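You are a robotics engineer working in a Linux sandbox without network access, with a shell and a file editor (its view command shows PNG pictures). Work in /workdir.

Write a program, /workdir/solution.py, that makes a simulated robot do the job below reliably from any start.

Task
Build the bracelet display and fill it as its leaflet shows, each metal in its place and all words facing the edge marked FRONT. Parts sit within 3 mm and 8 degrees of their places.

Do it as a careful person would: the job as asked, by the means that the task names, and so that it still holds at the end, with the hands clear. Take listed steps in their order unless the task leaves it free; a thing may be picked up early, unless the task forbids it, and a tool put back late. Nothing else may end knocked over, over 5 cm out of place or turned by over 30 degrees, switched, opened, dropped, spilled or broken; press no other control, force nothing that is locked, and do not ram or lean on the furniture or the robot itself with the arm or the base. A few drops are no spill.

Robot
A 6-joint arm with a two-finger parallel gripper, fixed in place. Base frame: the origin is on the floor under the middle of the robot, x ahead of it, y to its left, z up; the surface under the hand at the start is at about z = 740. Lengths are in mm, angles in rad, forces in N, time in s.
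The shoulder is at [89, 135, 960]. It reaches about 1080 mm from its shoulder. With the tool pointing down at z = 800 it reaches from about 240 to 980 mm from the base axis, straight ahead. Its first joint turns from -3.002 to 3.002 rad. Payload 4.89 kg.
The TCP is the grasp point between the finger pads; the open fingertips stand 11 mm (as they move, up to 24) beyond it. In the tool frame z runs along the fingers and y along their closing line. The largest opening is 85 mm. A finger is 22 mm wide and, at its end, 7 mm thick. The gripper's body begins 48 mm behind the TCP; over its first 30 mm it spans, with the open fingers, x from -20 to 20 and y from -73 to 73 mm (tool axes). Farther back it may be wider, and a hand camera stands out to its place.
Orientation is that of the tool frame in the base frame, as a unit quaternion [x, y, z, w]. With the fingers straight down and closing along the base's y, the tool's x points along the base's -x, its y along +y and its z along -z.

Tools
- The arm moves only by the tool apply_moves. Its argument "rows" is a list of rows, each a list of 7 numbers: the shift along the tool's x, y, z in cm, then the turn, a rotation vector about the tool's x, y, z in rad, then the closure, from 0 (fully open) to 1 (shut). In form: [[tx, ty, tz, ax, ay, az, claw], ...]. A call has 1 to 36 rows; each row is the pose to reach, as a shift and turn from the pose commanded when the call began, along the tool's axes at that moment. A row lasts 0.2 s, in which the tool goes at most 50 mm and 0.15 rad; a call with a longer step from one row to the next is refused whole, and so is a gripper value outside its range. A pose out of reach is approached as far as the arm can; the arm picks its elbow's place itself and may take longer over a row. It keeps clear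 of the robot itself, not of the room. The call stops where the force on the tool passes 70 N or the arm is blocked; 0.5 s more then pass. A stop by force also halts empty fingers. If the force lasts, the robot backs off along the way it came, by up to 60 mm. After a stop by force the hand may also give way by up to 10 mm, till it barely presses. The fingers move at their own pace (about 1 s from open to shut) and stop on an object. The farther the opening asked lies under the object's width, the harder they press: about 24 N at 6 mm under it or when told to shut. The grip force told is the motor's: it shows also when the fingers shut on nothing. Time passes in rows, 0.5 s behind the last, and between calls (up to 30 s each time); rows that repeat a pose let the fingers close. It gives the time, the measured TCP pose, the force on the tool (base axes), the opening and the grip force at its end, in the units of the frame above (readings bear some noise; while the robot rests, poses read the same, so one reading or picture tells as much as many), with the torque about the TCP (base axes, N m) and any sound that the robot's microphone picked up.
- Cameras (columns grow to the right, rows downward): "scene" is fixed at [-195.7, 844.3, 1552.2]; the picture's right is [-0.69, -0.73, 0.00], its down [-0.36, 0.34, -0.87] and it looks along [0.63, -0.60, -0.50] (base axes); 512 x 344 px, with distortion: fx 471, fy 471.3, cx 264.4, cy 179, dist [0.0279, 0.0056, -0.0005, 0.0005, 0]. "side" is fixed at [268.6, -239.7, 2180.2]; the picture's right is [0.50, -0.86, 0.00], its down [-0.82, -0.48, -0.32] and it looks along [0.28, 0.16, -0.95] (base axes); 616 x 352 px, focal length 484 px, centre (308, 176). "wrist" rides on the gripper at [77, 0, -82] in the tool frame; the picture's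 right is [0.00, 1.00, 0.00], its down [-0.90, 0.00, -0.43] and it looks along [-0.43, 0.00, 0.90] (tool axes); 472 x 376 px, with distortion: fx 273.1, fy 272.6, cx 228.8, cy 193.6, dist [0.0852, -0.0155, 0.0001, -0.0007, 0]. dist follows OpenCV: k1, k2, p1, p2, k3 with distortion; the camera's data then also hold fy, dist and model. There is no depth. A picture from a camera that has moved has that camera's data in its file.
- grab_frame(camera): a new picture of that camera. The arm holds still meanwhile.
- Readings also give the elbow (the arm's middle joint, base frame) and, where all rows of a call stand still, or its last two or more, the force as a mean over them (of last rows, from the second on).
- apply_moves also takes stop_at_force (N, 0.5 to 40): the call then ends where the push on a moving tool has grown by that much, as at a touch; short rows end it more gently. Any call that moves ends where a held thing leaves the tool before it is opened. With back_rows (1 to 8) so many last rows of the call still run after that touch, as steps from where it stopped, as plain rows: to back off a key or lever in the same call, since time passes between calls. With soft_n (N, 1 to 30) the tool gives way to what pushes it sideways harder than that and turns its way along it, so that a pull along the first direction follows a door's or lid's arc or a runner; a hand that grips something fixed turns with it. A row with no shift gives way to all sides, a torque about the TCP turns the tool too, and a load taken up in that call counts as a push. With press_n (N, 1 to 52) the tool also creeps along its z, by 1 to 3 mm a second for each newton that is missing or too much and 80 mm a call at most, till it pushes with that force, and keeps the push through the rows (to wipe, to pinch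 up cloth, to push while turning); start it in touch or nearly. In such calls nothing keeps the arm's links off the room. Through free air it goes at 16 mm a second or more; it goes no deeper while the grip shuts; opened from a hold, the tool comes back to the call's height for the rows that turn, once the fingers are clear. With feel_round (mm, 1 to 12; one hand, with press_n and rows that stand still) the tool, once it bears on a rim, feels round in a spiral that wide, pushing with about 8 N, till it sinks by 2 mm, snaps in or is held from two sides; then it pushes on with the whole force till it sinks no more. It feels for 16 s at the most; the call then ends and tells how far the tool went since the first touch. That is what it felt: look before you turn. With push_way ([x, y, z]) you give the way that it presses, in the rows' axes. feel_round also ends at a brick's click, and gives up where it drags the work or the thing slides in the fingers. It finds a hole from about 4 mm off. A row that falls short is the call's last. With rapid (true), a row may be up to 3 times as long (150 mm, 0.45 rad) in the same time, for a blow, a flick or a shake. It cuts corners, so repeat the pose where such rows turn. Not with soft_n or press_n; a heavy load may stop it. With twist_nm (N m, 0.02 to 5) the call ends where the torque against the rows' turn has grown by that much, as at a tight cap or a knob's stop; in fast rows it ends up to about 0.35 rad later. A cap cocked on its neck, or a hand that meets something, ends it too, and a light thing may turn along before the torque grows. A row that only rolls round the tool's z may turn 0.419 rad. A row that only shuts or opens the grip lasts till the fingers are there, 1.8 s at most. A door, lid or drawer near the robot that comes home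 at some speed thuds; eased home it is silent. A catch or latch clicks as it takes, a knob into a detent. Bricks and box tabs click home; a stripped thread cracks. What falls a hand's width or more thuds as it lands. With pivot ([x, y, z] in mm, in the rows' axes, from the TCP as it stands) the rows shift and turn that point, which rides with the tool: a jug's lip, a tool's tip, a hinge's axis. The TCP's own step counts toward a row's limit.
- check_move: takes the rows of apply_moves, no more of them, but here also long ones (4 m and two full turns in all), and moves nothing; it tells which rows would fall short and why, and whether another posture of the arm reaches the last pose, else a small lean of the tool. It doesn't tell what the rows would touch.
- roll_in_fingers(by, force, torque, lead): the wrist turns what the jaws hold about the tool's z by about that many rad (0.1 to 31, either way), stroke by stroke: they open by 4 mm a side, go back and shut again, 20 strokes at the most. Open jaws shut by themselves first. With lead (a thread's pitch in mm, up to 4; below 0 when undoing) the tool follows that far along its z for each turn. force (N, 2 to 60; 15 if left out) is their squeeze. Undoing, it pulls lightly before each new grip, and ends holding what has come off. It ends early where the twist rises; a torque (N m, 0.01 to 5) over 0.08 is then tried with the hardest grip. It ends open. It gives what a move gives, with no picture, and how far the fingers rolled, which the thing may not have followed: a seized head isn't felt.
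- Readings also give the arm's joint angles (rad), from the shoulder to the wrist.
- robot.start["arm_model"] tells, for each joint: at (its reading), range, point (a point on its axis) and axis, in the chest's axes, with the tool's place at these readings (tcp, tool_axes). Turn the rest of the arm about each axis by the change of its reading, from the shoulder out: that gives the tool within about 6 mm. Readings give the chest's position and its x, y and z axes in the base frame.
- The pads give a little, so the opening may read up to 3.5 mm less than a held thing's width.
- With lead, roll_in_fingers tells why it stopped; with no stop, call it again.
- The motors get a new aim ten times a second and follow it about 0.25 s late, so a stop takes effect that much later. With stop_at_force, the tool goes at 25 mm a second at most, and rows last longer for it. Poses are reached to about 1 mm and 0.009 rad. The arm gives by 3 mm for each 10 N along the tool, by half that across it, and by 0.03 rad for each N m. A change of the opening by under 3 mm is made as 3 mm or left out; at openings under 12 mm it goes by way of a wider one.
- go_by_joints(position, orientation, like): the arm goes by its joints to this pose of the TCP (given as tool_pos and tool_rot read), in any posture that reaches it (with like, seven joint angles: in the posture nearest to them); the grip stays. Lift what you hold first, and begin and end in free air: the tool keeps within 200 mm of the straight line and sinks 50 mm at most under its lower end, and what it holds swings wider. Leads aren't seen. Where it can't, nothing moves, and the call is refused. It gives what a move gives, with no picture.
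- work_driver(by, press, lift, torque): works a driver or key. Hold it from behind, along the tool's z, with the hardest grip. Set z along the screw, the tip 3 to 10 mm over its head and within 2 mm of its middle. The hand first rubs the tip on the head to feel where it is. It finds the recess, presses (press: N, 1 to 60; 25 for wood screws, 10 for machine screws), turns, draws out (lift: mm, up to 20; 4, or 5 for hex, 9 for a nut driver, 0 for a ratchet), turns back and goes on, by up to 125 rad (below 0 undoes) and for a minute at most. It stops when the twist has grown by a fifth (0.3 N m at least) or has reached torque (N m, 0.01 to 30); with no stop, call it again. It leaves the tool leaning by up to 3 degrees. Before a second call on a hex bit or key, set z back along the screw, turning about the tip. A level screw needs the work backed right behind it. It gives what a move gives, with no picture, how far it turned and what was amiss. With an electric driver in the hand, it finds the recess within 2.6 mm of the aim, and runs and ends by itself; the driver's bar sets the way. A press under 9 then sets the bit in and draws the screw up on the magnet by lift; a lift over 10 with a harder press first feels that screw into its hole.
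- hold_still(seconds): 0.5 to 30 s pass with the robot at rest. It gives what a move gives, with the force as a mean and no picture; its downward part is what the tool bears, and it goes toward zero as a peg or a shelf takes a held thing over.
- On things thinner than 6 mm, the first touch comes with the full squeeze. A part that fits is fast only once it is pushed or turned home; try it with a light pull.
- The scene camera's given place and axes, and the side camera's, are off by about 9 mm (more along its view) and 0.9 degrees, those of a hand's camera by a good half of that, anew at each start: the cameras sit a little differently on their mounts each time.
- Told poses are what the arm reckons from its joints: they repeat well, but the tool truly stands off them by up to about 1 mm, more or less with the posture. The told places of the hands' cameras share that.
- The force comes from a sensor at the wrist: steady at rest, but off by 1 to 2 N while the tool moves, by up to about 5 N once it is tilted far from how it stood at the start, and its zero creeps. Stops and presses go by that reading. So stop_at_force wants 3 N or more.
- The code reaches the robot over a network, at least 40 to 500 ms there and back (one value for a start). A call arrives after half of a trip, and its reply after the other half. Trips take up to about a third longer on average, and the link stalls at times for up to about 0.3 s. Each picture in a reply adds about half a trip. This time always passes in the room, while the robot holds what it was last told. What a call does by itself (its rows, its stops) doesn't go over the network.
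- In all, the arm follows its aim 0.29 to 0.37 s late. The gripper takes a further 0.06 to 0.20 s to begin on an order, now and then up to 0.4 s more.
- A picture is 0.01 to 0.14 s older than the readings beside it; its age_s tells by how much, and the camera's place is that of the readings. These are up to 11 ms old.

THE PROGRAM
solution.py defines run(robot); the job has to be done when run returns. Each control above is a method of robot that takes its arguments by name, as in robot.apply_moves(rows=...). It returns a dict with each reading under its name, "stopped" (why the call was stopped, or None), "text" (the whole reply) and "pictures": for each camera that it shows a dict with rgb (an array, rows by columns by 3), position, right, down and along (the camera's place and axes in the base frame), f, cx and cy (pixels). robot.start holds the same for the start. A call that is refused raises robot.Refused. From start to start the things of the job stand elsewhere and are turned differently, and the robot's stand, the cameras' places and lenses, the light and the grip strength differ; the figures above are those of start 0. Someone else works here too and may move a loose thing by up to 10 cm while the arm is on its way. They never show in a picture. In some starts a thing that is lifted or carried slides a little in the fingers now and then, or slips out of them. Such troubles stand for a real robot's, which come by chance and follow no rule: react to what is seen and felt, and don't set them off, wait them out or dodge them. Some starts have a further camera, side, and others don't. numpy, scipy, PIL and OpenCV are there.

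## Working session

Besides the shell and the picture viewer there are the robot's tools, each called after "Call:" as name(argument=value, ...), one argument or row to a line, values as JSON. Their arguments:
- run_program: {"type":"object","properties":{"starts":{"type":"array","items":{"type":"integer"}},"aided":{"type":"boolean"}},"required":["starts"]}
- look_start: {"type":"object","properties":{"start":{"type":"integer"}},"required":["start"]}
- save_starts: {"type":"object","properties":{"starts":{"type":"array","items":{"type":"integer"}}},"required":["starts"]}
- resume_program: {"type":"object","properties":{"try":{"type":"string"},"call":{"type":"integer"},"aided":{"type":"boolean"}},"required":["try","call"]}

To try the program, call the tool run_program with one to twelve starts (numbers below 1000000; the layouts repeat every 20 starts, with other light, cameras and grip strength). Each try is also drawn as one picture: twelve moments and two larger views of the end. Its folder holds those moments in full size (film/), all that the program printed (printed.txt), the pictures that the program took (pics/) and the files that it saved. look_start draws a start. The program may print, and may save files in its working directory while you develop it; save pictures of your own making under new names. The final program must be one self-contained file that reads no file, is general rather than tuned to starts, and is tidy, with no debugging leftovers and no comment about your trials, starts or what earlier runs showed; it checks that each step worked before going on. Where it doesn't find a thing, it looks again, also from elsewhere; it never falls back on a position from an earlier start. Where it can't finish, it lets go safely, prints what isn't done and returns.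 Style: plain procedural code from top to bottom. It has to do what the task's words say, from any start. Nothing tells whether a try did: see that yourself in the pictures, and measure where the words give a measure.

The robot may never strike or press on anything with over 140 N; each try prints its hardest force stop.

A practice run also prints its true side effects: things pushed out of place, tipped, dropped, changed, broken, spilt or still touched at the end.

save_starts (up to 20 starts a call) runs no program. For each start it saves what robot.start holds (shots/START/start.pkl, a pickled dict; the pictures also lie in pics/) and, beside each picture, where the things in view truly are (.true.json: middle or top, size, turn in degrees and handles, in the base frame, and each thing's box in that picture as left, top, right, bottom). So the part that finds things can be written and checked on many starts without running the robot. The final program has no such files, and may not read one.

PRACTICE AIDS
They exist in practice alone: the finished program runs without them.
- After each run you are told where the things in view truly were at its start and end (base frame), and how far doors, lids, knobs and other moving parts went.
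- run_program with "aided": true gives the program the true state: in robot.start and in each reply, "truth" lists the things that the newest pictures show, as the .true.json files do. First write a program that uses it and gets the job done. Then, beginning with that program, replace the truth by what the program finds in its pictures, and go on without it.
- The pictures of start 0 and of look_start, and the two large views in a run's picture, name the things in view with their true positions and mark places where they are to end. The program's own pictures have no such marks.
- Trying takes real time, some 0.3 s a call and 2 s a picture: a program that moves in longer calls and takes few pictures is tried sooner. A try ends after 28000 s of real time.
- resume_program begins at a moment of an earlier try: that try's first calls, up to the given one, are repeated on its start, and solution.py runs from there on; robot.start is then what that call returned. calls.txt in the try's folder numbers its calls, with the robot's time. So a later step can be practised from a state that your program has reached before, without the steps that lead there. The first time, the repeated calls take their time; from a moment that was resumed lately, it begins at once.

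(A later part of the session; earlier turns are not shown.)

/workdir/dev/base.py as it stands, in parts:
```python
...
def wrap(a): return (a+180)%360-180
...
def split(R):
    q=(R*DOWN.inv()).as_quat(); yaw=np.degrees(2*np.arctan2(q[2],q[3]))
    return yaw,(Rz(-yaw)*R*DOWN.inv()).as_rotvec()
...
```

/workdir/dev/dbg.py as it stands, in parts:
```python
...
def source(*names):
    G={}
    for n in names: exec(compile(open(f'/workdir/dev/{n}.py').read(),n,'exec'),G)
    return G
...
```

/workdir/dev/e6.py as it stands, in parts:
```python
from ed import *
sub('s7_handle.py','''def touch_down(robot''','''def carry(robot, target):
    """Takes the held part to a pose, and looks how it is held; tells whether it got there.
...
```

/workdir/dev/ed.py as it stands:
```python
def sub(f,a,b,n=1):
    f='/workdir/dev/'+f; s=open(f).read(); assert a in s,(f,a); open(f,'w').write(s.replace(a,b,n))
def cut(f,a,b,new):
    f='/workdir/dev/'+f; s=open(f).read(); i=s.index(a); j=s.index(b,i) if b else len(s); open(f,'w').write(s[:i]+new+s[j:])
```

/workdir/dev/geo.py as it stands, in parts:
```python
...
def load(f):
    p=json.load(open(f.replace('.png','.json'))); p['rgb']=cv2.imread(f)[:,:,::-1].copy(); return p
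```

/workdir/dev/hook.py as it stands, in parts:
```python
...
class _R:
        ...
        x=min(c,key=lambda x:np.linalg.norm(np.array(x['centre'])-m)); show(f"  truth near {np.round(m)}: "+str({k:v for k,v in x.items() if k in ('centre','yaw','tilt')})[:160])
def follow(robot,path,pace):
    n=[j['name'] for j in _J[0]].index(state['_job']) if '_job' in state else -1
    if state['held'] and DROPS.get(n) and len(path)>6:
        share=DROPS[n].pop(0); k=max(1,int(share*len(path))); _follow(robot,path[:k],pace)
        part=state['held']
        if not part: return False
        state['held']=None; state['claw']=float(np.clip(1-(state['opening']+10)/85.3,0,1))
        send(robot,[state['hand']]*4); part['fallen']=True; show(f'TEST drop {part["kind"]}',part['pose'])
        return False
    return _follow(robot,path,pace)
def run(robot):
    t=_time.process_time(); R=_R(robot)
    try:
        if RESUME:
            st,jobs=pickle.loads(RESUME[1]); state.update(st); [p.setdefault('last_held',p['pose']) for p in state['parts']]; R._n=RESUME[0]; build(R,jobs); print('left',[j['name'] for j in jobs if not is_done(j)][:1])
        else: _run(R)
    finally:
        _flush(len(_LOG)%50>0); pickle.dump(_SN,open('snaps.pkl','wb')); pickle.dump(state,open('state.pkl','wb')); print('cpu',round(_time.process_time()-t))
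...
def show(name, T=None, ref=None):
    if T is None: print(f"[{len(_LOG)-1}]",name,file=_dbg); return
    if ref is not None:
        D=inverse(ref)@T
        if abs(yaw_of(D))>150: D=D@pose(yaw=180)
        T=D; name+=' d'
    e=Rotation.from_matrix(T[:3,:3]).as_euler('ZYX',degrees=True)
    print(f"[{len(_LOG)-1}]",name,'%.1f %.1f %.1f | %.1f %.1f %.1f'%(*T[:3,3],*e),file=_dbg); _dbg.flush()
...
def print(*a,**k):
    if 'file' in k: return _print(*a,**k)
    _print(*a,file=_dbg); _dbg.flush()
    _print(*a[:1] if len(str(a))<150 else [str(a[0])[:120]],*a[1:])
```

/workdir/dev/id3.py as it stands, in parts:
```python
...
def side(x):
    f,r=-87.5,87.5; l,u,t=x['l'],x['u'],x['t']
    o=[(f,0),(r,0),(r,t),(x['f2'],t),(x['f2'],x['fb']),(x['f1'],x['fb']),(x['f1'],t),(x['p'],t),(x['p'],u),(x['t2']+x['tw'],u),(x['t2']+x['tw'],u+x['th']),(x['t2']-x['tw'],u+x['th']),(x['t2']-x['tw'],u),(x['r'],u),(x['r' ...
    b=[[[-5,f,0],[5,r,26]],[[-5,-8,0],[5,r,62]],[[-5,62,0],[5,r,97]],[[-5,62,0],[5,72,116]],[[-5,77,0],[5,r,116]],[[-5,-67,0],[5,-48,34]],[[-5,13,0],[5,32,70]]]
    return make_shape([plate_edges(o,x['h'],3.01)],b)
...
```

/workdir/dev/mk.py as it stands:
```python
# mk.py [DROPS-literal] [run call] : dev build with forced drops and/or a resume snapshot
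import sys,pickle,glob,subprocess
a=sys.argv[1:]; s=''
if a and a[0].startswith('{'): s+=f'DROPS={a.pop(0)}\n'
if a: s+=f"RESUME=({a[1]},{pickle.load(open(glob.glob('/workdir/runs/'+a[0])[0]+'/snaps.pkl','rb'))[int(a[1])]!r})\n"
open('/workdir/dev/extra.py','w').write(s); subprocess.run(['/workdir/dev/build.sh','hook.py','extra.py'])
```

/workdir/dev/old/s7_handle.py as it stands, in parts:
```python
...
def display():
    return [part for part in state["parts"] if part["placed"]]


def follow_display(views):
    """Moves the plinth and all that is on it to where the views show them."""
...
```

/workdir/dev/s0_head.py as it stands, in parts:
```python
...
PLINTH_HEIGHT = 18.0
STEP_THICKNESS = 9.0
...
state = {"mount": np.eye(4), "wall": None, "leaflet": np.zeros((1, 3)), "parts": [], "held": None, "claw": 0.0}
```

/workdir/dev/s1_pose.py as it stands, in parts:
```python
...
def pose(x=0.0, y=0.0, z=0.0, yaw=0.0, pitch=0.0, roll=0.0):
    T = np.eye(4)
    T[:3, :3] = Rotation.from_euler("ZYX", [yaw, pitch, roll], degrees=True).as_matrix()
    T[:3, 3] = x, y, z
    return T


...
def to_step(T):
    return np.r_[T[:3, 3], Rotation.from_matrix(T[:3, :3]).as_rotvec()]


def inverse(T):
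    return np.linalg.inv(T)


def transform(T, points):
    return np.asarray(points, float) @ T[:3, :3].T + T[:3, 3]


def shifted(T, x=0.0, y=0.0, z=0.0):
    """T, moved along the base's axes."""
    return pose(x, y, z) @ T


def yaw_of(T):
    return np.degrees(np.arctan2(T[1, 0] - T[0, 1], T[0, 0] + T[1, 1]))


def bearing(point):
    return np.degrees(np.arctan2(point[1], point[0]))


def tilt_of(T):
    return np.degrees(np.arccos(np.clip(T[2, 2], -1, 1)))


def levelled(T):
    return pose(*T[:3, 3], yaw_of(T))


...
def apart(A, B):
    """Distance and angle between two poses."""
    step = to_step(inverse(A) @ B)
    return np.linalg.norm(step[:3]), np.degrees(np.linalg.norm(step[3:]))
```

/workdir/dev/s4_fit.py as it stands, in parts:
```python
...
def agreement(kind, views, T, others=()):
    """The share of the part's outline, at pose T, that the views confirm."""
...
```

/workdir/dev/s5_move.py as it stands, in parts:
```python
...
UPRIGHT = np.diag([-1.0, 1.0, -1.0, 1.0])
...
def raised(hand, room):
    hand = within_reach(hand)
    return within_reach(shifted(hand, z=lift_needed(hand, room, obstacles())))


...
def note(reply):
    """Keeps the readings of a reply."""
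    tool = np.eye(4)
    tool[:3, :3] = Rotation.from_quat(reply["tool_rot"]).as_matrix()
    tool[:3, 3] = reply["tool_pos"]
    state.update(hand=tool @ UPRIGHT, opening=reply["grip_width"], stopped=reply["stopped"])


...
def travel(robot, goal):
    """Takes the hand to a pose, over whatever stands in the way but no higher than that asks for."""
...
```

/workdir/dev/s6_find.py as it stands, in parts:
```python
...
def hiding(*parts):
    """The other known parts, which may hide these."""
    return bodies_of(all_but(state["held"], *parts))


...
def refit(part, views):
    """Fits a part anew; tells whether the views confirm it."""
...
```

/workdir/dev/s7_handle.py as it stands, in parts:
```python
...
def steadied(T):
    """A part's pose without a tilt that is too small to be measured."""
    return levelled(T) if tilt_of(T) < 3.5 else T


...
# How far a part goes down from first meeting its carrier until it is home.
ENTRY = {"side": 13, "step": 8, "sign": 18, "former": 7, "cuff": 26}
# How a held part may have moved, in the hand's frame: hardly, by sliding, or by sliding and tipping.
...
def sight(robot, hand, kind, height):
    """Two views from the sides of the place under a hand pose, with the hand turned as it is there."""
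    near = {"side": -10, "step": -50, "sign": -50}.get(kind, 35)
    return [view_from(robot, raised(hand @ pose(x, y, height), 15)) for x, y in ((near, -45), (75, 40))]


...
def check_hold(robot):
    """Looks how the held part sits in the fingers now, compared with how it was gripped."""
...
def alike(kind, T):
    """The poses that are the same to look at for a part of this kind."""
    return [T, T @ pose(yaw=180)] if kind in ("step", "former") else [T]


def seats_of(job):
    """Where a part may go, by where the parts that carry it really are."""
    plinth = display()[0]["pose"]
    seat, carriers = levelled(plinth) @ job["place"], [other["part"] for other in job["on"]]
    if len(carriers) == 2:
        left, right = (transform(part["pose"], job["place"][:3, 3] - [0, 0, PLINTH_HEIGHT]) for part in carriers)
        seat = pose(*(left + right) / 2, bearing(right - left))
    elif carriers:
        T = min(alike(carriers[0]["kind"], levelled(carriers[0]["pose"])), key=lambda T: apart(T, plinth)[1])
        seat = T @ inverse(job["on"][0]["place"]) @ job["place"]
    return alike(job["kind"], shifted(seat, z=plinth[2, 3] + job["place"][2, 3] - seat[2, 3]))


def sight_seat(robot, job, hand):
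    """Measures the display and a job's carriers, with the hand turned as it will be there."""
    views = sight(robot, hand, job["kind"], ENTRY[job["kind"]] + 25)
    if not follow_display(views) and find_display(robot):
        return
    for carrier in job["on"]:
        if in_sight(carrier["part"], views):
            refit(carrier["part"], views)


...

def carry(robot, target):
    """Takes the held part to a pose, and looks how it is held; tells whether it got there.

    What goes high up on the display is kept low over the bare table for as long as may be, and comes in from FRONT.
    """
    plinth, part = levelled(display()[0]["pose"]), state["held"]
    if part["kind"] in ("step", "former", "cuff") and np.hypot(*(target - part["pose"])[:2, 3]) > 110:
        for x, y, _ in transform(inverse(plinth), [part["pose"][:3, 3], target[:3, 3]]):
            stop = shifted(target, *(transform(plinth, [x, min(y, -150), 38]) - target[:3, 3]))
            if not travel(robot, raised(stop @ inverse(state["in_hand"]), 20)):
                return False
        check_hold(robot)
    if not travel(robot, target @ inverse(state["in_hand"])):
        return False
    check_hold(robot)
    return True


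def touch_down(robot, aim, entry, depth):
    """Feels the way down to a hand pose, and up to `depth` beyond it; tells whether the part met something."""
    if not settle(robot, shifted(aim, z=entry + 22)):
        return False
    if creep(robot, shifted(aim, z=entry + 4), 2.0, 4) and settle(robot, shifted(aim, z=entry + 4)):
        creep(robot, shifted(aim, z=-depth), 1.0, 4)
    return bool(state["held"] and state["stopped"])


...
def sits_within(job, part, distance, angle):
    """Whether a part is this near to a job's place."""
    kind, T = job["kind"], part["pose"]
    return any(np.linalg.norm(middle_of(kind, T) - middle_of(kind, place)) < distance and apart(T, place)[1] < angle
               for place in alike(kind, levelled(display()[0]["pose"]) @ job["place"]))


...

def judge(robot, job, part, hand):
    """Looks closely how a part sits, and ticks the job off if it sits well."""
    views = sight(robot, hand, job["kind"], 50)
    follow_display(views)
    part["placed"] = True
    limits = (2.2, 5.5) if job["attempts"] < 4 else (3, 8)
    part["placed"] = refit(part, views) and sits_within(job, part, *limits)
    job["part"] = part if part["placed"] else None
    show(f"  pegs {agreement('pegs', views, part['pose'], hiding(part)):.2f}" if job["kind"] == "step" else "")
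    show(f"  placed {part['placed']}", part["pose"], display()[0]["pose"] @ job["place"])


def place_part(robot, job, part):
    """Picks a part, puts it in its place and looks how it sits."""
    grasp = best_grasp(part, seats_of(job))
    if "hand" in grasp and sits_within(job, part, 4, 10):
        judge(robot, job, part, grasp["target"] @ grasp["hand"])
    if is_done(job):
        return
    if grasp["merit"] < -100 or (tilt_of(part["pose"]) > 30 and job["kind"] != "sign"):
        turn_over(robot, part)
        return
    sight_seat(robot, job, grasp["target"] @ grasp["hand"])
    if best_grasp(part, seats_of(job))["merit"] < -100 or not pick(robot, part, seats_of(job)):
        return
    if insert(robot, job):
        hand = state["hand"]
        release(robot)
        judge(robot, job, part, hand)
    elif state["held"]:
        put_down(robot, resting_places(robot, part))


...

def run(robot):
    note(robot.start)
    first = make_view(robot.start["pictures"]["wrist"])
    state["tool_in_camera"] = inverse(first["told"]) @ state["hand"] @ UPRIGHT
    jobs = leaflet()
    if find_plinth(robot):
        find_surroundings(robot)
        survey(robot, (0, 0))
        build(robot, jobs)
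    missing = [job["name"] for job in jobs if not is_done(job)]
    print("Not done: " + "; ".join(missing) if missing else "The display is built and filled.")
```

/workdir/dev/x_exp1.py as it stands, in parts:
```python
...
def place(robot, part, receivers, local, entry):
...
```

```bash
cd /workdir/dev; cat dbg.py | head -40; python3 - <<'EOF'
import pickle,glob,numpy as np
from dbg import *
G=source('s0_head','s1_pose'); globals().update({k:v for k,v in G.items() if not k.startswith('__')})
for r in sorted(glob.glob('/workdir/runs/01[34]_*'),key=lambda x:int(x.split('start')[1])):
    try: st=pickle.load(open(r+'/state.pkl','rb'))
    except Exception as e: print(r,e); continue
    P=st['parts'][0]['pose']; print(r[14:],round(wrap(yaw_of(P)-bearing(P[:,3])+90)),end=' | ')
L=pickle.load(open('/workdir/runs/019_start7/log01.pkl','rb')); t=L[5]['truth']; print(type(t)); print(t[0] if isinstance(t,list) else t.keys())
EOF
```

```text
import pickle,sys,json,glob,os
import numpy as np,cv2
np.set_printoptions(precision=2,suppress=True,linewidth=170)
def overlay(G,view,items,sc=2,grip=False,miss=False,rot=True):
    im=cv2.resize(view['rgb'][:,:,::-1].copy(),None,fx=sc,fy=sc,interpolation=cv2.INTER_CUBIC)
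    for i,(sh,T) in enumerate(items):
        rows,px,n,w=G['visible_edges'](view,sh,T,[x for j,x in enumerate(items) if j!=i])
        for p,ww in zip(px,w): cv2.circle(im,tuple(int(v) for v in np.round(((p+.5)*sc-.5)*8)),6,(0,255,0) if ww>.5 else (255,255,0),-1,cv2.LINE_AA,3)
    if grip:
        for b in G['gripper_boxes'](view['opening']):
            c=np.array([[b[i,0],b[j,1],b[k,2]] for i in (0,1) for j in (0,1) for k in (0,1)])
            p=G['project'](view,G['transform'](view['tool'],c))[0]
            cv2.polylines(im,[cv2.convexHull(np.int32((p+.5)*sc))],True,(0,0,255),1)
    return im[::-1,::-1].copy() if rot else im
def grid(ims,cols,f):
    ims=list(ims); h=max(i.shape[0] for i in ims); w=max(i.shape[1] for i in ims)
    ims=[cv2.copyMakeBorder(i,0,h-i.shape[0],0,w-i.shape[1],0) for i in ims]
    while len(ims)%cols: ims.append(np.zeros_like(ims[0]))
    cv2.imwrite(f,np.vstack([np.hstack(ims[i:i+cols]) for i in range(0,len(ims),cols)]))
def source(*names):
    G={}
    for n in names: exec(compile(open(f'/workdir/dev/{n}.py').read(),n,'exec'),G)
    return G
def views_of(G,run,only=None):
    L=sum((pickle.load(open(f,'rb')) for f in sorted(glob.glob(f'{run}/log*.pkl'))),[])
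    for e in L:
        if only is not None and e['i'] not in only: continue
        e['image']=cv2.GaussianBlur(400*(np.asarray(e['rgb'],np.float32)/255)**2.2,(0,0),0.6)
        e.setdefault('held',[]); e['interest']=np.ones(e['image'].shape[:2],np.float32)
        if int(os.path.basename(run.rstrip('/'))[:3])<=8: e['centre']=e['centre']-.5
    return L
def survey_run(s): return sorted(glob.glob(f'/workdir/runs/00[678]_start{s}'))[0]
def truth_of(s):
    return json.load(open(f'/workdir/shots/{s}/pics/000_scene.true.json'))['things']
013_start0 -78 | 013_start1 5 | 013_start2 -178 | 013_start3 73 | 013_start4 -2 | 013_start5 2 | 013_start6 107 | 013_start7 -1 | 013_start8 2 | 013_start9 -6 | 014_start10 5 | 014_start11 101 | 014_start12 15 | 014_start13 11 | 014_start14 2 | 014_start15 -2 | 014_start16 -79 | 014_start17 -79 | 014_start18 -104 | 014_start19 -2 | <class 'list'>
{'name': 'display plinth', 'centre': [441.0, 469.0, 749.0], 'size': [270.0, 190.0, 18.0], 'yaw': -44.0, 'tilt': 0, 'foot_top_z': [740.0, 758.0]}
```

```bash
cd /workdir/runs; for s in 22 27 28; do echo == $s; grep -E "placed|^\[[0-9]+\] ==" 020_start$s/dbg.txt | awk '/==/{n=$3" "$4; next} {print n, $3, $5,$6,$7,"|",$9,$10,$11}' | tr '\n' ';'; echo; grep final 020_start$s/dbg.txt | sed 's/.*final//; s/ of the//; s/ on the//; s/ former//; s/ step//' | tr '\n' ';'; echo; done
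```

```text
== 22
right side True 0.6 0.1 0.0 | 0.3 0.0 -0.2;left side True 0.5 1.6 -0.6 | -0.2 -0.2 -0.0;lower step True 1.2 0.4 -0.5 | -0.1 0.2 0.4;upper step True 0.3 0.3 -0.4 | -0.3 -0.0 0.1;left former True 1.5 0.8 0.0 | -0.3 0.1 0.1;middle former True 1.4 0.1 -0.4 | -0.4 -0.2 -0.0;right former True 1.6 0.3 -0.3 | -0.4 -0.1 -0.2;left former True 1.0 0.7 -0.1 | -0.3 -0.3 0.0;middle former True 1.0 0.1 0.0 | -0.0 -0.2 -0.3;right former True 1.3 0.3 -0.2 | -0.7 -0.1 -0.1;aluminium cuff False 0.2 -0.1 7.2 | 2.0 4.8 -3.6;aluminium cuff True 1.0 0.7 0.9 | -1.2 -0.2 -2.2;aluminium cuff True 0.7 0.1 0.7 | -1.1 0.1 -0.3;brass cuff True 1.5 -0.3 0.5 | 0.5 0.2 0.3;brass cuff True 1.3 0.3 0.7 | -1.5 -0.0 0.4;copper cuff False 1.8 0.6 1.2 | -1.6 -0.3 -0.2;copper cuff False 1.8 0.8 1.0 | -2.0 0.1 0.0;copper cuff True 1.8 0.3 1.0 | -1.7 0.3 -0.2;copper cuff True 1.8 -0.2 1.0 | -0.5 -0.2 -0.2;sign 714.6 True -0.4 0.9 0.0 | -0.0 -0.0 0.1;
 sign True d -0.6 0.6 -0.1 | -0.0 0.0 0.1; copper cuff left upper True d 1.4 -0.4 1.1 | -1.3 1.3 -2.3; copper cuff right lower True d 1.5 0.5 0.9 | -0.6 0.3 -0.2; brass cuff right upper True d 1.6 0.4 0.6 | -0.4 -0.0 0.4; brass cuff middle lower True d 1.4 -0.0 0.5 | 0.2 0.2 0.3; aluminium cuff middle upper True d 0.8 0.3 0.7 | -1.6 0.1 -0.3; aluminium cuff left lower True d 0.9 1.2 0.9 | -2.4 -0.2 -2.2;
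== 27
right side True 0.7 0.7 -0.2 | 0.3 0.1 0.0;left side True -0.8 -0.3 -0.3 | 0.3 0.0 0.1;lower step True 1.2 0.0 -0.5 | 0.3 -0.2 -0.2;upper step True 0.4 0.1 -0.1 | 0.3 -0.1 -0.3;left former True 0.9 -0.4 -0.3 | 0.5 1.0 -0.1;middle former True 1.2 0.1 0.2 | 0.4 0.2 0.3;right former True 1.2 0.4 0.1 | 0.3 -0.0 0.1;left former True 0.8 -0.7 0.3 | 0.3 -0.3 0.1;middle former True 0.1 -0.4 0.2 | 0.4 0.1 0.1;right former True 0.1 0.7 0.2 | 0.1 -0.0 -0.1;aluminium cuff True 1.4 -0.3 0.2 | 0.4 -0.0 0.2;aluminium cuff True -0.1 -0.1 0.5 | 0.9 -0.1 0.1;brass cuff True 0.9 -0.1 0.5 | 0.2 0.3 0.2;brass cuff True 0.4 0.9 0.4 | 0.1 -0.3 0.2;copper cuff False 2.2 0.3 0.5 | 0.9 -0.0 0.2;copper cuff False 2.0 0.3 0.9 | -0.1 0.0 0.1;copper cuff True 1.8 0.5 0.6 | 2.6 0.1 0.2;copper cuff True 0.5 -0.2 0.9 | -1.6 0.2 0.2;sign 249.1 True -0.2 0.4 0.4 | 0.4 0.1 0.2;
 sign True d -0.3 0.1 0.2 | 0.4 0.1 0.1; copper cuff left upper True d 0.4 -0.5 0.9 | -1.6 0.2 0.2; copper cuff right lower True d 1.8 0.6 0.6 | 2.8 0.1 0.2; brass cuff right upper True d 0.3 0.8 0.5 | 0.0 -0.3 0.2; brass cuff middle lower True d 0.9 -0.1 0.6 | 0.4 0.3 0.2; aluminium cuff middle upper True d -0.2 -0.2 0.6 | 0.7 -0.1 0.1; aluminium cuff left lower True d 1.5 -0.1 0.4 | 0.3 -0.0 0.2;
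== 28
right side True 0.6 -0.6 -0.2 | -0.2 0.3 0.0;left side True -0.0 -0.2 0.1 | 0.3 -0.1 0.2;lower step True 0.9 -0.6 -0.1 | 0.1 0.1 2.0;upper step True -0.2 -0.8 0.8 | 0.1 0.1 0.4;left former True 0.9 -0.6 0.6 | 0.2 -0.2 0.4;middle former True 1.0 0.3 0.4 | -0.2 0.1 -0.0;right former True 0.5 0.1 0.3 | -0.4 -0.0 -0.2;left former True -0.1 -1.2 0.8 | 0.2 -0.1 0.5;middle former True -0.2 -0.9 0.2 | 0.5 0.3 0.0;right former True -0.2 -0.7 0.6 | 0.2 -0.2 0.1;aluminium cuff True 1.2 0.0 0.8 | -0.1 0.1 0.5;aluminium cuff True 0.1 -1.5 1.1 | 0.0 0.2 0.7;brass cuff False 1.6 -0.6 1.1 | -1.2 1.4 -0.9;brass cuff True 1.8 -0.4 0.8 | 0.0 0.0 0.3;brass cuff True -0.3 -0.3 0.5 | 3.5 -0.0 0.4;copper cuff True 1.5 -0.4 0.6 | 0.5 0.1 0.3;copper cuff True 0.5 -1.4 1.3 | 0.4 0.1 -0.1;sign 310.6 True -0.5 -0.7 1.2 | 0.0 -0.0 0.2;
 middle upper True d -0.1 -0.7 0.4 | 0.6 0.3 0.0; left upper True d 0.6 -0.8 0.7 | -0.0 -0.1 0.5; right lower True d 0.3 -0.4 0.3 | -0.1 -0.0 -0.2; middle lower True d 1.0 0.1 0.3 | -0.4 0.1 -0.0; left lower True d 1.0 -0.4 0.5 | 0.4 -0.2 0.4; right upper True d -0.2 -0.8 0.6 | -0.1 -0.2 0.1; middle upper True d -0.2 -0.7 0.4 | 0.5 0.3 0.0; left upper True d 0.4 -0.7 0.6 | 0.1 -0.1 0.4; right lower True d 0.5 -0.6 0.3 | -0.2 -0.0 -0.2; middle lower True d 1.2 0.1 0.2 | -0.5 0.1 -0.0; left lower True d 1.1 -0.4 0.4 | -0.1 -0.2 0.4; sign True d -0.4 -0.6 0.1 | -0.1 0.1 -0.2; copper cuff left upper True d 0.6 -1.3 1.2 | 0.1 0.1 -0.1; copper cuff right lower True d 1.4 -0.6 0.6 | 0.4 0.1 0.3; brass cuff right upper True d -0.0 -0.1 0.5 | 2.8 -0.0 0.4; brass cuff middle lower True d 1.7 -0.2 0.9 | 0.1 0.0 0.3; aluminium cuff middle upper True d -0.1 -1.3 1.1 | -0.0 0.2 0.7; aluminium cuff left lower True d 1.0 0.1 0.9 | 0.0 0.1 0.5;
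```

```bash
cd /workdir/runs; for s in 21 22 24 27 28; do echo == $s; awk '/== lower step/{p=1} /== left former/{p=0} p' 020_start$s/dbg.txt | grep -vE "snap|pegs|display|refit side" | cut -c1-72 | sed 's/   */ /g' | head -20 | paste - - ; done
```

```text
== 21
[42] == lower step 165.4 636.8 758.0 | 134.5 -0.0 -0.0	[46] refit step 0.60 d 0.5 0.1 -0.5 | 0.1 0.0 -1.7
[46] grasp merit 5.0 room 7.9 w 54 0.0 0.0 13.9 | 0.0 0.0 0.0	[47] refit step 0.60 d -0.0 0.0 0.1 | 0.0 -0.1 -0.1
[48] hold 0.36 54.0 0.0 -0.5 -0.0 | 0.1 0.0 -0.0	[49] hold 0.38 54.0 0.0 -0.1 0.0 | -0.1 0.0 -0.0
[50] hold 0.33 54.0 0.0 -0.1 -0.0 | -0.1 -0.0 -0.0	[51] hold 0.33 54.0 0.0 0.0 -0.0 | -0.2 -0.0 0.0
[51] down 0 0 True slide 0.0 d -0.4 -0.2 0.6 | -0.1 0.1 -0.1	[53] refit step 0.45 d -0.1 -0.1 -0.4 | 0.2 -0.0 -0.0
[53] placed True d -0.6 0.2 0.1 | 0.3 0.0 -0.1	[53] == upper step 222.7 693.0 758.0 | 134.5 0.0 -0.0
[57] refit step 0.52 d 0.6 0.2 -0.4 | -0.1 0.0 -1.5	[57] grasp merit 3.5 room 8.4 w 54 0.0 0.0 21.4 | 0.0 0.0 0.0
[58] refit step 0.54 d -0.0 0.1 0.1 | 0.0 -0.0 -0.1	[59] hold 0.42 54.0 0.0 0.2 0.0 | 0.0 0.0 0.0
[60] hold 0.42 54.0 0.0 0.0 0.0 | -0.0 0.0 0.0	[61] hold 0.38 54.0 0.0 -0.1 -0.0 | 0.0 -0.0 -0.0
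[62] hold 0.42 54.0 0.0 0.0 -0.0 | -0.1 -0.0 0.0	[62] down 0 0 True slide 0.0 d 0.1 -0.0 0.6 | -0.1 -0.1 0.1
== 22
[43] == lower step 569.1 222.2 758.0 | 87.7 -0.0 -0.0	[47] refit step 0.62 d 0.4 -0.7 -0.2 | 0.3 0.0 -2.0
[47] grasp merit 5.0 room 7.3 w 54 0.0 0.0 13.9 | 0.0 0.0 0.0	[48] refit step 0.60 d -0.1 -0.1 -0.0 | 0.0 0.2 -0.3
[49] hold 0.41 53.6 0.0 0.3 0.0 | -0.0 -0.0 0.0	[50] hold 0.39 53.6 0.0 -0.0 0.0 | -0.0 -0.0 0.0
[51] hold 0.27 53.6 0.0 0.2 0.0 | -0.1 -0.0 -0.0	[52] hold 0.45 53.6 0.6 0.2 -0.2 | -0.1 -0.3 0.0
[52] down 0 0 True slide 0.2 d 0.5 0.3 0.6 | -0.1 -0.2 -0.1	[54] refit step 0.50 d 0.0 -0.1 -1.0 | 0.2 -0.0 -0.3
[54] placed True d 1.2 0.4 -0.5 | -0.1 0.2 0.4	[54] == upper step 649.6 219.4 758.0 | 88.0 0.0 -0.0
[58] refit step 0.52 d 0.6 -0.0 -0.2 | 0.0 -0.0 -0.0	[58] grasp merit 3.5 room 7.3 w 54 0.0 0.0 21.4 | 0.0 0.0 0.0
[59] refit step 0.53 d 0.0 -0.0 -0.1 | 0.0 0.0 0.0	[60] hold 0.46 54.1 -0.0 -0.0 -0.0 | 0.2 0.0 0.0
[61] hold 0.43 54.1 -0.0 0.0 -0.0 | 0.0 -0.0 0.0	[62] hold 0.40 54.1 -0.0 -0.0 -0.0 | -0.2 -0.0 0.0
[63] hold 0.43 54.1 -0.0 0.0 -0.0 | 0.1 -0.0 -0.0	[63] down 0 0 True slide 0.0 d 0.2 -0.1 8.0 | -0.3 -0.3 -0.3
== 24
[37] == lower step 153.8 653.4 758.1 | 137.9 -0.0 -0.0	[41] refit step 0.59 d 0.1 0.7 0.3 | -0.0 0.0 -1.3
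[41] grasp merit 5.0 room 7.9 w 54 0.0 0.0 13.9 | 0.0 0.0 0.0	[42] refit step 0.54 d -0.0 -0.1 -0.0 | 0.0 0.1 -0.1
[43] hold 0.33 54.0 -0.3 -0.6 -1.3 | 0.2 -0.0 -0.0	[44] hold 0.30 54.0 -0.0 -0.0 0.0 | 0.0 -0.0 -0.0
[45] hold 0.33 54.0 0.0 -0.2 -0.0 | -0.1 -0.0 -0.0	[46] hold 0.33 54.0 -0.0 -0.1 0.0 | -0.1 -0.0 -0.0
[46] down 0 0 True slide 0.0 d -0.1 -0.2 -0.4 | 0.1 0.0 -0.0	[48] refit step 0.44 d 0.1 -0.2 -0.0 | 0.0 -0.0 -0.0
[48] placed True d 0.3 0.3 -0.4 | 0.3 -0.1 -0.0	[48] == upper step 207.1 712.5 758.2 | 137.9 -0.0 0.0
[52] refit step 0.47 d 0.0 0.4 -0.1 | -0.0 -0.0 -0.0	[52] grasp merit 3.5 room 8.2 w 54 0.0 0.0 21.4 | 0.0 0.0 0.0
[53] refit step 0.48 d -0.0 0.1 -0.1 | -0.0 -0.0 -0.0	[54] hold 0.35 54.0 0.6 -0.1 -1.9 | -0.0 -0.0 -0.0
[55] hold 0.34 54.0 0.0 -0.0 -0.0 | 0.0 -0.0 -0.0	[56] hold 0.28 54.0 0.0 -0.2 0.0 | 0.0 -0.0 -0.0
[57] hold 0.33 54.0 0.0 -0.0 0.0 | -0.1 -0.0 -0.0	[57] down 0 0 True slide -0.0 d 0.3 0.2 -2.1 | -0.1 -0.0 0.2
== 27
[37] == lower step 144.2 656.0 758.0 | 133.9 -0.0 -0.0	[41] refit step 0.52 d -0.1 -0.0 -0.0 | -0.0 0.0 -1.9
[41] grasp merit 5.0 room 7.4 w 54 0.0 0.0 13.9 | 0.0 0.0 0.0	[42] refit step 0.51 d -0.0 0.0 0.1 | 0.0 -0.0 -0.2
[43] hold 0.33 54.1 -0.0 0.4 -0.0 | -0.1 -0.0 -0.0	[44] hold 0.36 54.1 -0.0 0.1 -0.0 | 0.0 0.0 -0.0
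[45] hold 0.28 54.1 -0.0 0.0 -0.0 | 0.1 -0.0 -0.0	[46] hold 0.26 54.1 -0.0 -0.1 -0.0 | 0.1 -0.0 -0.0
[46] down 0 0 True slide 0.0 d 0.3 0.2 1.2 | 0.0 0.2 -0.1	[48] refit step 0.42 d 0.1 -0.0 -1.9 | -0.1 -0.3 -0.1
[48] placed True d 1.2 0.0 -0.5 | 0.3 -0.2 -0.2	[48] == upper step 201.8 711.3 758.0 | 134.0 -0.0 -0.0
[52] refit step 0.46 d 0.3 0.1 -0.2 | -0.1 -0.2 -1.4	[52] grasp merit 3.5 room 11.6 w 54 0.0 0.0 21.4 | 0.0 0.0 0.0
[53] refit step 0.47 d 0.0 -0.1 -0.1 | -0.0 0.0 -0.3	[54] hold 0.41 54.1 0.0 0.6 0.0 | 0.1 0.0 0.0
[55] hold 0.42 54.1 0.0 0.1 0.0 | 0.0 0.0 -0.0	[56] hold 0.36 54.1 0.0 0.0 0.0 | 0.1 -0.0 -0.0
[57] hold 0.44 54.1 0.0 0.1 0.0 | -0.0 0.0 0.0	[57] down 0 0 True slide -0.0 d 0.4 0.0 0.3 | -0.0 -0.1 -0.4
== 28
[37] == lower step 203.7 596.2 758.1 | 132.5 -0.0 -0.0	[41] refit step 0.61 d 0.2 -0.6 -0.4 | 0.1 0.1 -1.6
[41] grasp merit 5.0 room 7.1 w 54 0.0 0.0 13.9 | 0.0 0.0 0.0	[42] refit step 0.58 d -0.0 -0.1 -0.0 | 0.0 -0.0 -0.0
[43] hold 0.39 54.0 0.0 0.3 0.0 | -0.1 0.0 -0.0	[44] hold 0.38 54.0 0.0 -0.0 0.0 | -0.1 0.0 -0.0
[45] hold 0.35 54.0 0.0 -0.1 0.0 | -0.0 -0.0 -0.0	[46] hold 0.31 54.0 0.0 -0.2 0.0 | 0.0 -0.0 0.0
[46] down 0 0 True slide 0.0 d 0.0 0.1 0.6 | -0.2 0.1 -0.2	[48] refit step 0.51 d 0.4 0.4 -0.8 | 0.1 -0.1 2.1
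[48] placed True d 0.9 -0.6 -0.1 | 0.1 0.1 2.0	[48] == upper step 262.7 650.4 758.1 | 132.5 -0.0 -0.0
[52] refit step 0.56 d 0.4 -0.5 -0.3 | -0.1 -0.0 -1.6	[52] grasp merit 3.5 room 7.1 w 54 0.0 0.0 21.4 | 0.0 0.0 0.0
[53] refit step 0.56 d -0.0 -0.1 -0.1 | 0.0 0.1 0.1	[54] hold 0.46 54.0 0.0 -0.9 0.0 | 0.0 0.0 -0.0
[55] hold 0.45 54.0 0.0 -0.1 0.0 | -0.1 0.0 -0.0	[56] hold 0.43 54.0 0.0 -0.2 0.0 | 0.0 -0.0 -0.0
[57] hold 0.42 54.0 0.0 -0.1 0.0 | -0.1 -0.0 0.0	[57] down 0 0 True slide -0.0 d -0.3 -0.1 0.9 | -0.3 0.1 0.3
```

```bash
cd /workdir/dev; cat > e7.py <<'EOF'
from ed import *
cut('s7_handle.py','def carry(robot','def touch_down(robot','''def stops_on_way(start, target):
    """Poses low over the table that bring a part in from FRONT; from behind they lead round the robot's side."""
    plinth, table = levelled(display()[0]["pose"]), state["table"]
    ends = transform(inverse(plinth), [start[:3, 3], target[:3, 3]])
    stops = [(transform(plinth, [x, min(y, -150), 38]), target) for x, y, _ in ends]
    if ends[0, 1] > max(abs(ends[0, 0]), 120):
        corners = transform(inverse(table), [start[:3, 3], stops[1][0]])
        stops[:1] = [(transform(table, [-215, y, 38]), steadied(start)) for _, y, _ in corners]
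    return [shifted(T, *(place - T[:3, 3])) for place, T in stops]


def carry(robot, target):
    """Takes the held part to a pose, and looks how it is held; tells whether it got there.

    What goes high up on the display is kept low for as long as may be.
    """
    part = state["held"]
    if part["kind"] in ("step", "former", "cuff") and np.hypot(*(target - part["pose"])[:2, 3]) > 110:
        for stop in stops_on_way(part["pose"], target):
            if not travel(robot, raised(stop @ inverse(state["in_hand"]), 20)):
                return False
        check_hold(robot)
    if not travel(robot, target @ inverse(state["in_hand"])):
        return False
    check_hold(robot)
    return True


''')
cut('s7_handle.py','def seats_of(job)','def sight_seat','''def place_of(job):
    return levelled(display()[0]["pose"]) @ job["place"]


def seats_of(job):
    """Where a part may go: by where the parts that carry it really are, and within its play towards its place."""
    seat, carriers = place_of(job), [other["part"] for other in job["on"]]
    if len(carriers) == 2:
        left, right = (transform(part["pose"], job["place"][:3, 3] - [0, 0, PLINTH_HEIGHT]) for part in carriers)
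        seat = pose(*(left + right) / 2, bearing(right - left))
    elif carriers:
        T = min(alike(carriers[0]["kind"], levelled(carriers[0]["pose"])), key=lambda T: apart(T, seat)[1])
        seat = T @ inverse(job["on"][0]["place"]) @ job["place"]
    return alike(job["kind"], shifted(seat, *(place_of(job) - seat)[:3, 3] * [0.35, 0.35, 1]))


''')
sub('s7_handle.py','''alike(kind, levelled(display()[0]["pose"]) @ job["place"]))''','''alike(kind, place_of(job)))''')
cut('s7_handle.py','def judge(robot','def place_part','''def judge(robot, job, part, hand):
    """Looks closely how a part sits, and ticks the job off if it sits well."""
    views, T = sight(robot, hand, job["kind"], 50), part["pose"]
    follow_display(views)
    if abs(T[2, 3] - place_of(job)[2, 3]) < 3 and tilt_of(T) < 6:
        part["pose"] = pose(*T[:2, 3], place_of(job)[2, 3], yaw_of(T))
    part["placed"] = True
    found = refit(part, views)
    if found and job["kind"] == "step" and agreement("pegs", views, part["pose"], hiding(part)) < 0.17:
        part["pose"] = part["pose"] @ pose(z=STEP_THICKNESS, roll=180)
    part["placed"] = found and sits_within(job, part, *((2.3, 5.5) if job["attempts"] < 4 else (3, 8)))
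    job["part"] = part if part["placed"] else None
    show(f"  placed {part['placed']}", part["pose"], place_of(job))


''')
sub('s7_handle.py','''display()[0]["pose"] @ job["place"])''','''place_of(job))''')
cut('hook.py','def follow(robot,path,pace)','def run(robot)','''_send=send; _carry=carry; _D={'t':None}; _rng=np.random.default_rng(0)
def carry(robot,target):
    job=[j for j in _J[0] if j['name']==state['_job']][0]; n=[j['name'] for j in _J[0]].index(job['name']); _D['t']=None
    if DROPS.get(n) and np.linalg.norm((target-place_of(job))[:2,3])<8 and np.linalg.norm((target-state['held']['pose'])[:2,3])>60:
        lo,hi=DROPS.pop(n); _D['t']=(target,_rng.uniform(lo,hi))
    r=_carry(robot,target); _D['t']=None; return r
def send(robot,poses,**o):
    part=state['held']
    if part and _D['t']:
        target,dist=_D['t']; d=[np.linalg.norm((T@state['in_hand']-target)[:2,3]) for T in poses]
        k=next((i for i,x in enumerate(d) if x<=dist+.5),None)
        if k is not None:
            _D['t']=None; back=inverse(state['hand']@UPRIGHT); c=float(np.clip(1-(state['opening']+8)/85.3,0,1))
            k=max(k-1,0); P=list(poses[:k+3]); P+=[P[-1]]*2; P=P[:36]
            rows=[[*map(float,s[:3]/10),*map(float,s[3:]),state['claw'] if i<k else c] for i,s in enumerate(to_step(back@T@UPRIGHT) for T in P)]
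            note(robot.apply_moves(rows=rows)); part['pose']=part['last_held']=state['hand']@state['in_hand']
            state['claw']=c; state['held']=None; part['fallen']=True; _send(robot,[state['hand']]*3)
            show(f'TEST drop {part["kind"]} {dist:.0f} d',part['pose'],place_of([j for j in _J[0] if j['name']==state['_job']][0])); return False
    return _send(robot,poses,**o)
''')
sub('hook.py','''    t=_time.process_time(); R=_R(robot)
''','''    global _rng
    t=_time.process_time(); R=_R(robot); _rng=np.random.default_rng(int(np.asarray(robot.start['pictures']['wrist']['rgb']).sum()))
''')
EOF
python3 e7.py; sed -i 's/ENTRY = {"side"/ENTRY = {"side"/' s7_handle.py; python3 mk.py '{4:(0,70),5:(0,70),6:(0,70),7:(0,130),8:(0,130),9:(0,130),10:(0,70),11:(0,130),12:(0,70),13:(0,130),14:(0,70),15:(0,130)}'
```

```text
1715 ../solution.py
```

Call:
run_program(
  starts=[0,3,5,6],
  aided=true,
)

```text
start 0: the program ran to its end; ended at 2336 s after 1393 calls; force stops 0; side effects: none; picture: runs/021_start0/film.png
truly, at the start (base frame, mm): display plinth middle [667.0, -17.0, 749.0], turned -169.0 degrees; stepped side middle [758.0, 305.0, 815.0], turned -8.0 degrees; cuff former middle [715.0, -235.0, 761.0], turned -90.0 degrees; aluminium wide cuff middle [573.0, -235.0, 755.0], turned -90.0 degrees; stepped side middle [799.0, 299.0, 815.0], turned -8.0 degrees; cuff former middle [715.0, -325.0, 761.0], turned -90.0 degrees; brass wide cuff middle [563.0, -359.0, 755.0], turned -123.0 degrees; cuff former middle [720.0, -432.0, 761.0], turned 9.0 degrees; cuff former middle [813.0, -447.0, 761.0], turned -25.0 degrees; display step middle [647.0, 319.0, 766.0], turned -98.0 degrees; cuff former middle [785.0, -235.0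, 761.0], turned -90.0 degrees; copper wide cuff middle [643.0, -415.0, 755.0], turned -90.0 degrees; display step middle [567.0, 330.0, 766.0], turned -98.0 degrees; cuff former middle [785.0, -325.0, 761.0], turned -90.0 degrees; aluminium wide cuff middle [643.0, -235.0, 755.0], turned -90.0 degrees; brass wide cuff middle [643.0, -325.0, 755.0], turned -90.0 degrees
truly, at the end (base frame, mm): display plinth middle [667.0, -17.0, 749.0], turned -169.0 degrees; stepped side middle [556.0, -38.0, 809.0], turned -170.0 degrees; cuff former middle [715.0, -235.0, 761.0], turned -90.0 degrees; aluminium wide cuff middle [573.0, -235.0, 755.0], turned -90.0 degrees; stepped side middle [778.0, 4.0, 809.0], turned -169.0 degrees; cuff former middle [724.0, 52.0, 806.0], turned -169.0 degrees; brass wide cuff middle [563.0, -359.0, 755.0], turned -123.0 degrees; cuff former middle [670.0, -58.0, 771.0], turned 25.0 degrees; cuff former middle [590.0, 27.0, 806.0], turned 11.0 degrees; display step middle [671.0, -39.0, 828.0], turned -169.0 degrees; cuff former middle [737.0, -27.0, 842.0], turned 10.0 degrees; copper wide cuff middle [643.0, -415.0, 755.0], turned -90.0 degrees; display step middle [657.0, 40.0, 792.0], turned -169.0 degrees; cuff former middle [657.0, 40.0, 806.0], turned -169.0 degrees; aluminium wide cuff middle [643.0, -235.0, 755.0], turned -90.0 degrees; brass wide cuff middle [643.0, -325.0, 755.0], turned -90.0 degrees
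Not done: middle former of the upper step; right former of the upper step; aluminium cuff on the left former of the lowe
cpu 432

start 3: the program ran to its end; ended at 2929 s after 1521 calls; force stops 0; side effects: none; picture: runs/021_start3/film.png
truly, at the start (base frame, mm): display plinth middle [538.0, 424.0, 749.0], turned 21.0 degrees; stepped side middle [396.0, 748.0, 815.0], turned 46.0 degrees; cuff former middle [743.0, 336.0, 761.0], turned -46.0 degrees; aluminium wide cuff middle [664.0, 189.0, 755.0], turned -179.0 degrees; stepped side middle [425.0, 778.0, 815.0], turned 46.0 degrees; cuff former middle [806.0, 271.0, 761.0], turned -46.0 degrees; brass wide cuff middle [648.0, 40.0, 747.0], turned -158.0 degrees; cuff former middle [868.0, 206.0, 761.0], turned -46.0 degrees; cuff former middle [928.0, 242.0, 761.0], turned 47.0 degrees; display step middle [318.0, 667.0, 766.0], turned -44.0 degrees; cuff former middle [794.0, 384.0, 761.0], turned -46.0 degrees; copper wide cuff middle [816.0, 156.0, 755.0], turned -46.0 degrees; display step middle [262.0, 610.0, 766.0], turned -44.0 degrees; cuff former middle [856.0, 319.0, 761.0], turned -46.0 degrees; aluminium wide cuff middle [691.0, 286.0, 755.0], turned -46.0 degrees; brass wide cuff middle [754.0, 221.0, 755.0], turned -46.0 degrees
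truly, at the end (base frame, mm): display plinth middle [538.0, 424.0, 749.0], turned 21.0 degrees; stepped side middle [433.0, 384.0, 809.0], turned 21.0 degrees; cuff former middle [560.0, 371.0, 806.0], turned -159.0 degrees; aluminium wide cuff middle [665.0, 190.0, 755.0], turned -180.0 degrees; stepped side middle [644.0, 466.0, 809.0], turned 21.0 degrees; cuff former middle [496.0, 346.0, 806.0], turned 21.0 degrees; brass wide cuff middle [648.0, 40.0, 747.0], turned -158.0 degrees; cuff former middle [868.0, 206.0, 761.0], turned -46.0 degrees; cuff former middle [555.0, 614.0, 753.0], turned 20.0 degrees; display step middle [548.0, 421.0, 819.0], turned -175.0 degrees; cuff former middle [502.0, 424.0, 771.0], turned -169.0 degrees; copper wide cuff middle [816.0, 156.0, 755.0], turned -46.0 degrees; display step middle [559.0, 371.0, 792.0], turned -159.0 degrees; cuff former middle [622.0, 395.0, 806.0], turned -159.0 degrees; aluminium wide cuff middle [691.0, 286.0, 755.0], turned -46.0 degrees; brass wide cuff middle [754.0, 221.0, 755.0], turned -46.0 degrees
solution.py:1529: UserWarning: Gimbal lock detected. Setting third angle to zero since it is not possible to uniquely determine all angles.
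  if pick(robot, part, targets):
Not done: upper step; left former of the upper step; middle former of the upper step; right former of the upper step; al
cpu 789

start 5: the program ran to its end; ended at 2224 s after 1345 calls; force stops 0; side effects: none; picture: runs/021_start5/film.png
truly, at the start (base frame, mm): display plinth middle [481.0, 475.0, 749.0], turned -43.0 degrees; stepped side middle [372.0, 776.0, 815.0], turned 45.0 degrees; cuff former middle [692.0, 400.0, 761.0], turned -168.0 degrees; aluminium wide cuff middle [575.0, 242.0, 753.0], turned -118.0 degrees; stepped side middle [402.0, 806.0, 815.0], turned 45.0 degrees; cuff former middle [771.0, 311.0, 761.0], turned -45.0 degrees; brass wide cuff middle [634.0, 172.0, 752.0], turned 74.0 degrees; cuff former middle [843.0, 236.0, 761.0], turned -39.0 degrees; cuff former middle [884.0, 297.0, 761.0], turned -45.0 degrees; display step middle [294.0, 696.0, 766.0], turned -45.0 degrees; cuff former middle [760.0, 447.0, 761.0], turned 27.0 degrees; copper wide cuff middle [783.0, 196.0, 755.0], turned -45.0 degrees; display step middle [237.0, 640.0, 766.0], turned -45.0 degrees; cuff former middle [820.0, 360.0, 761.0], turned -45.0 degrees; aluminium wide cuff middle [656.0, 324.0, 755.0], turned -45.0 degrees; brass wide cuff middle [720.0, 260.0, 755.0], turned -45.0 degrees
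truly, at the end (base frame, mm): display plinth middle [481.0, 475.0, 749.0], turned -43.0 degrees; stepped side middle [564.0, 398.0, 809.0], turned -43.0 degrees; cuff former middle [491.0, 386.0, 806.0], turned -44.0 degrees; aluminium wide cuff middle [575.0, 242.0, 753.0], turned -118.0 degrees; stepped side middle [399.0, 552.0, 809.0], turned -43.0 degrees; cuff former middle [447.0, 538.0, 842.0], turned 137.0 degrees; brass wide cuff middle [634.0, 172.0, 752.0], turned 74.0 degrees; cuff former middle [392.0, 479.0, 806.0], turned 136.0 degrees; cuff former middle [541.0, 532.0, 771.0], turned 131.0 degrees; display step middle [497.0, 491.0, 828.0], turned 137.0 degrees; cuff former middle [496.0, 491.0, 842.0], turned -43.0 degrees; copper wide cuff middle [783.0, 196.0, 755.0], turned -45.0 degrees; display step middle [441.0, 433.0, 792.0], turned 137.0 degrees; cuff former middle [441.0, 433.0, 806.0], turned 137.0 degrees; aluminium wide cuff middle [656.0, 324.0, 755.0], turned -45.0 degrees; brass wide cuff middle [720.0, 260.0, 755.0], turned -45.0 degrees
A move was refused: row 1 steps farther than a row can; nothing moved
solution.py:1529: UserWarning: Gimbal lock detected. Setting third angle to zero since it is not possible to uniquely determine all angles.
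  if pick(robot, part, targets):
Not done: right former of the upper step; aluminium cuff on the left former of the lower step; aluminium cuff on the mid
cpu 403

start 6: the program ran to its end; ended at 1454 s after 851 calls; force stops 0; side effects: none; picture: runs/021_start6/film.png
truly, at the start (base frame, mm): display plinth middle [664.0, -102.0, 749.0], turned 8.0 degrees; stepped side middle [759.0, 190.0, 815.0], turned -5.0 degrees; cuff former middle [715.0, -335.0, 761.0], turned -90.0 degrees; aluminium wide cuff middle [450.0, -318.0, 747.0], turned 34.0 degrees; stepped side middle [801.0, 186.0, 815.0], turned -5.0 degrees; cuff former middle [715.0, -425.0, 761.0], turned -90.0 degrees; brass wide cuff middle [572.0, -391.0, 755.0], turned 24.0 degrees; cuff former middle [715.0, -515.0, 761.0], turned -90.0 degrees; cuff former middle [785.0, -515.0, 761.0], turned -90.0 degrees; display step middle [647.0, 198.0, 766.0], turned -95.0 degrees; cuff former middle [798.0, -350.0, 761.0], turned 103.0 degrees; copper wide cuff middle [594.0, -530.0, 755.0], turned -80.0 degrees; display step middle [567.0, 205.0, 766.0], turned -95.0 degrees; cuff former middle [785.0, -425.0, 761.0], turned -90.0 degrees; aluminium wide cuff middle [642.0, -319.0, 755.0], turned 172.0 degrees; brass wide cuff middle [643.0, -425.0, 755.0], turned -90.0 degrees
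truly, at the end (base frame, mm): display plinth middle [664.0, -102.0, 749.0], turned 8.0 degrees; stepped side middle [775.0, -86.0, 809.0], turned 8.0 degrees; cuff former middle [604.0, -169.0, 806.0], turned 8.0 degrees; aluminium wide cuff middle [450.0, -318.0, 747.0], turned 34.0 degrees; stepped side middle [552.0, -118.0, 809.0], turned 8.0 degrees; cuff former middle [715.0, -425.0, 761.0], turned -90.0 degrees; brass wide cuff middle [572.0, -391.0, 755.0], turned 24.0 degrees; cuff former middle [715.0, -515.0, 761.0], turned -90.0 degrees; cuff former middle [785.0, -515.0, 761.0], turned -90.0 degrees; display step middle [660.0, -80.0, 828.0], turned -172.0 degrees; cuff former middle [798.0, -350.0, 761.0], turned 103.0 degrees; copper wide cuff middle [594.0, -530.0, 755.0], turned -80.0 degrees; display step middle [672.0, -159.0, 792.0], turned -172.0 degrees; cuff former middle [715.0, -229.0, 753.0], turned -127.0 degrees; aluminium wide cuff middle [642.0, -319.0, 755.0], turned 172.0 degrees; brass wide cuff middle [643.0, -425.0, 755.0], turned -90.0 degrees
Not done: middle former of the lower step; right former of the lower step; left former of the upper step; middle former 
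cpu 316
```

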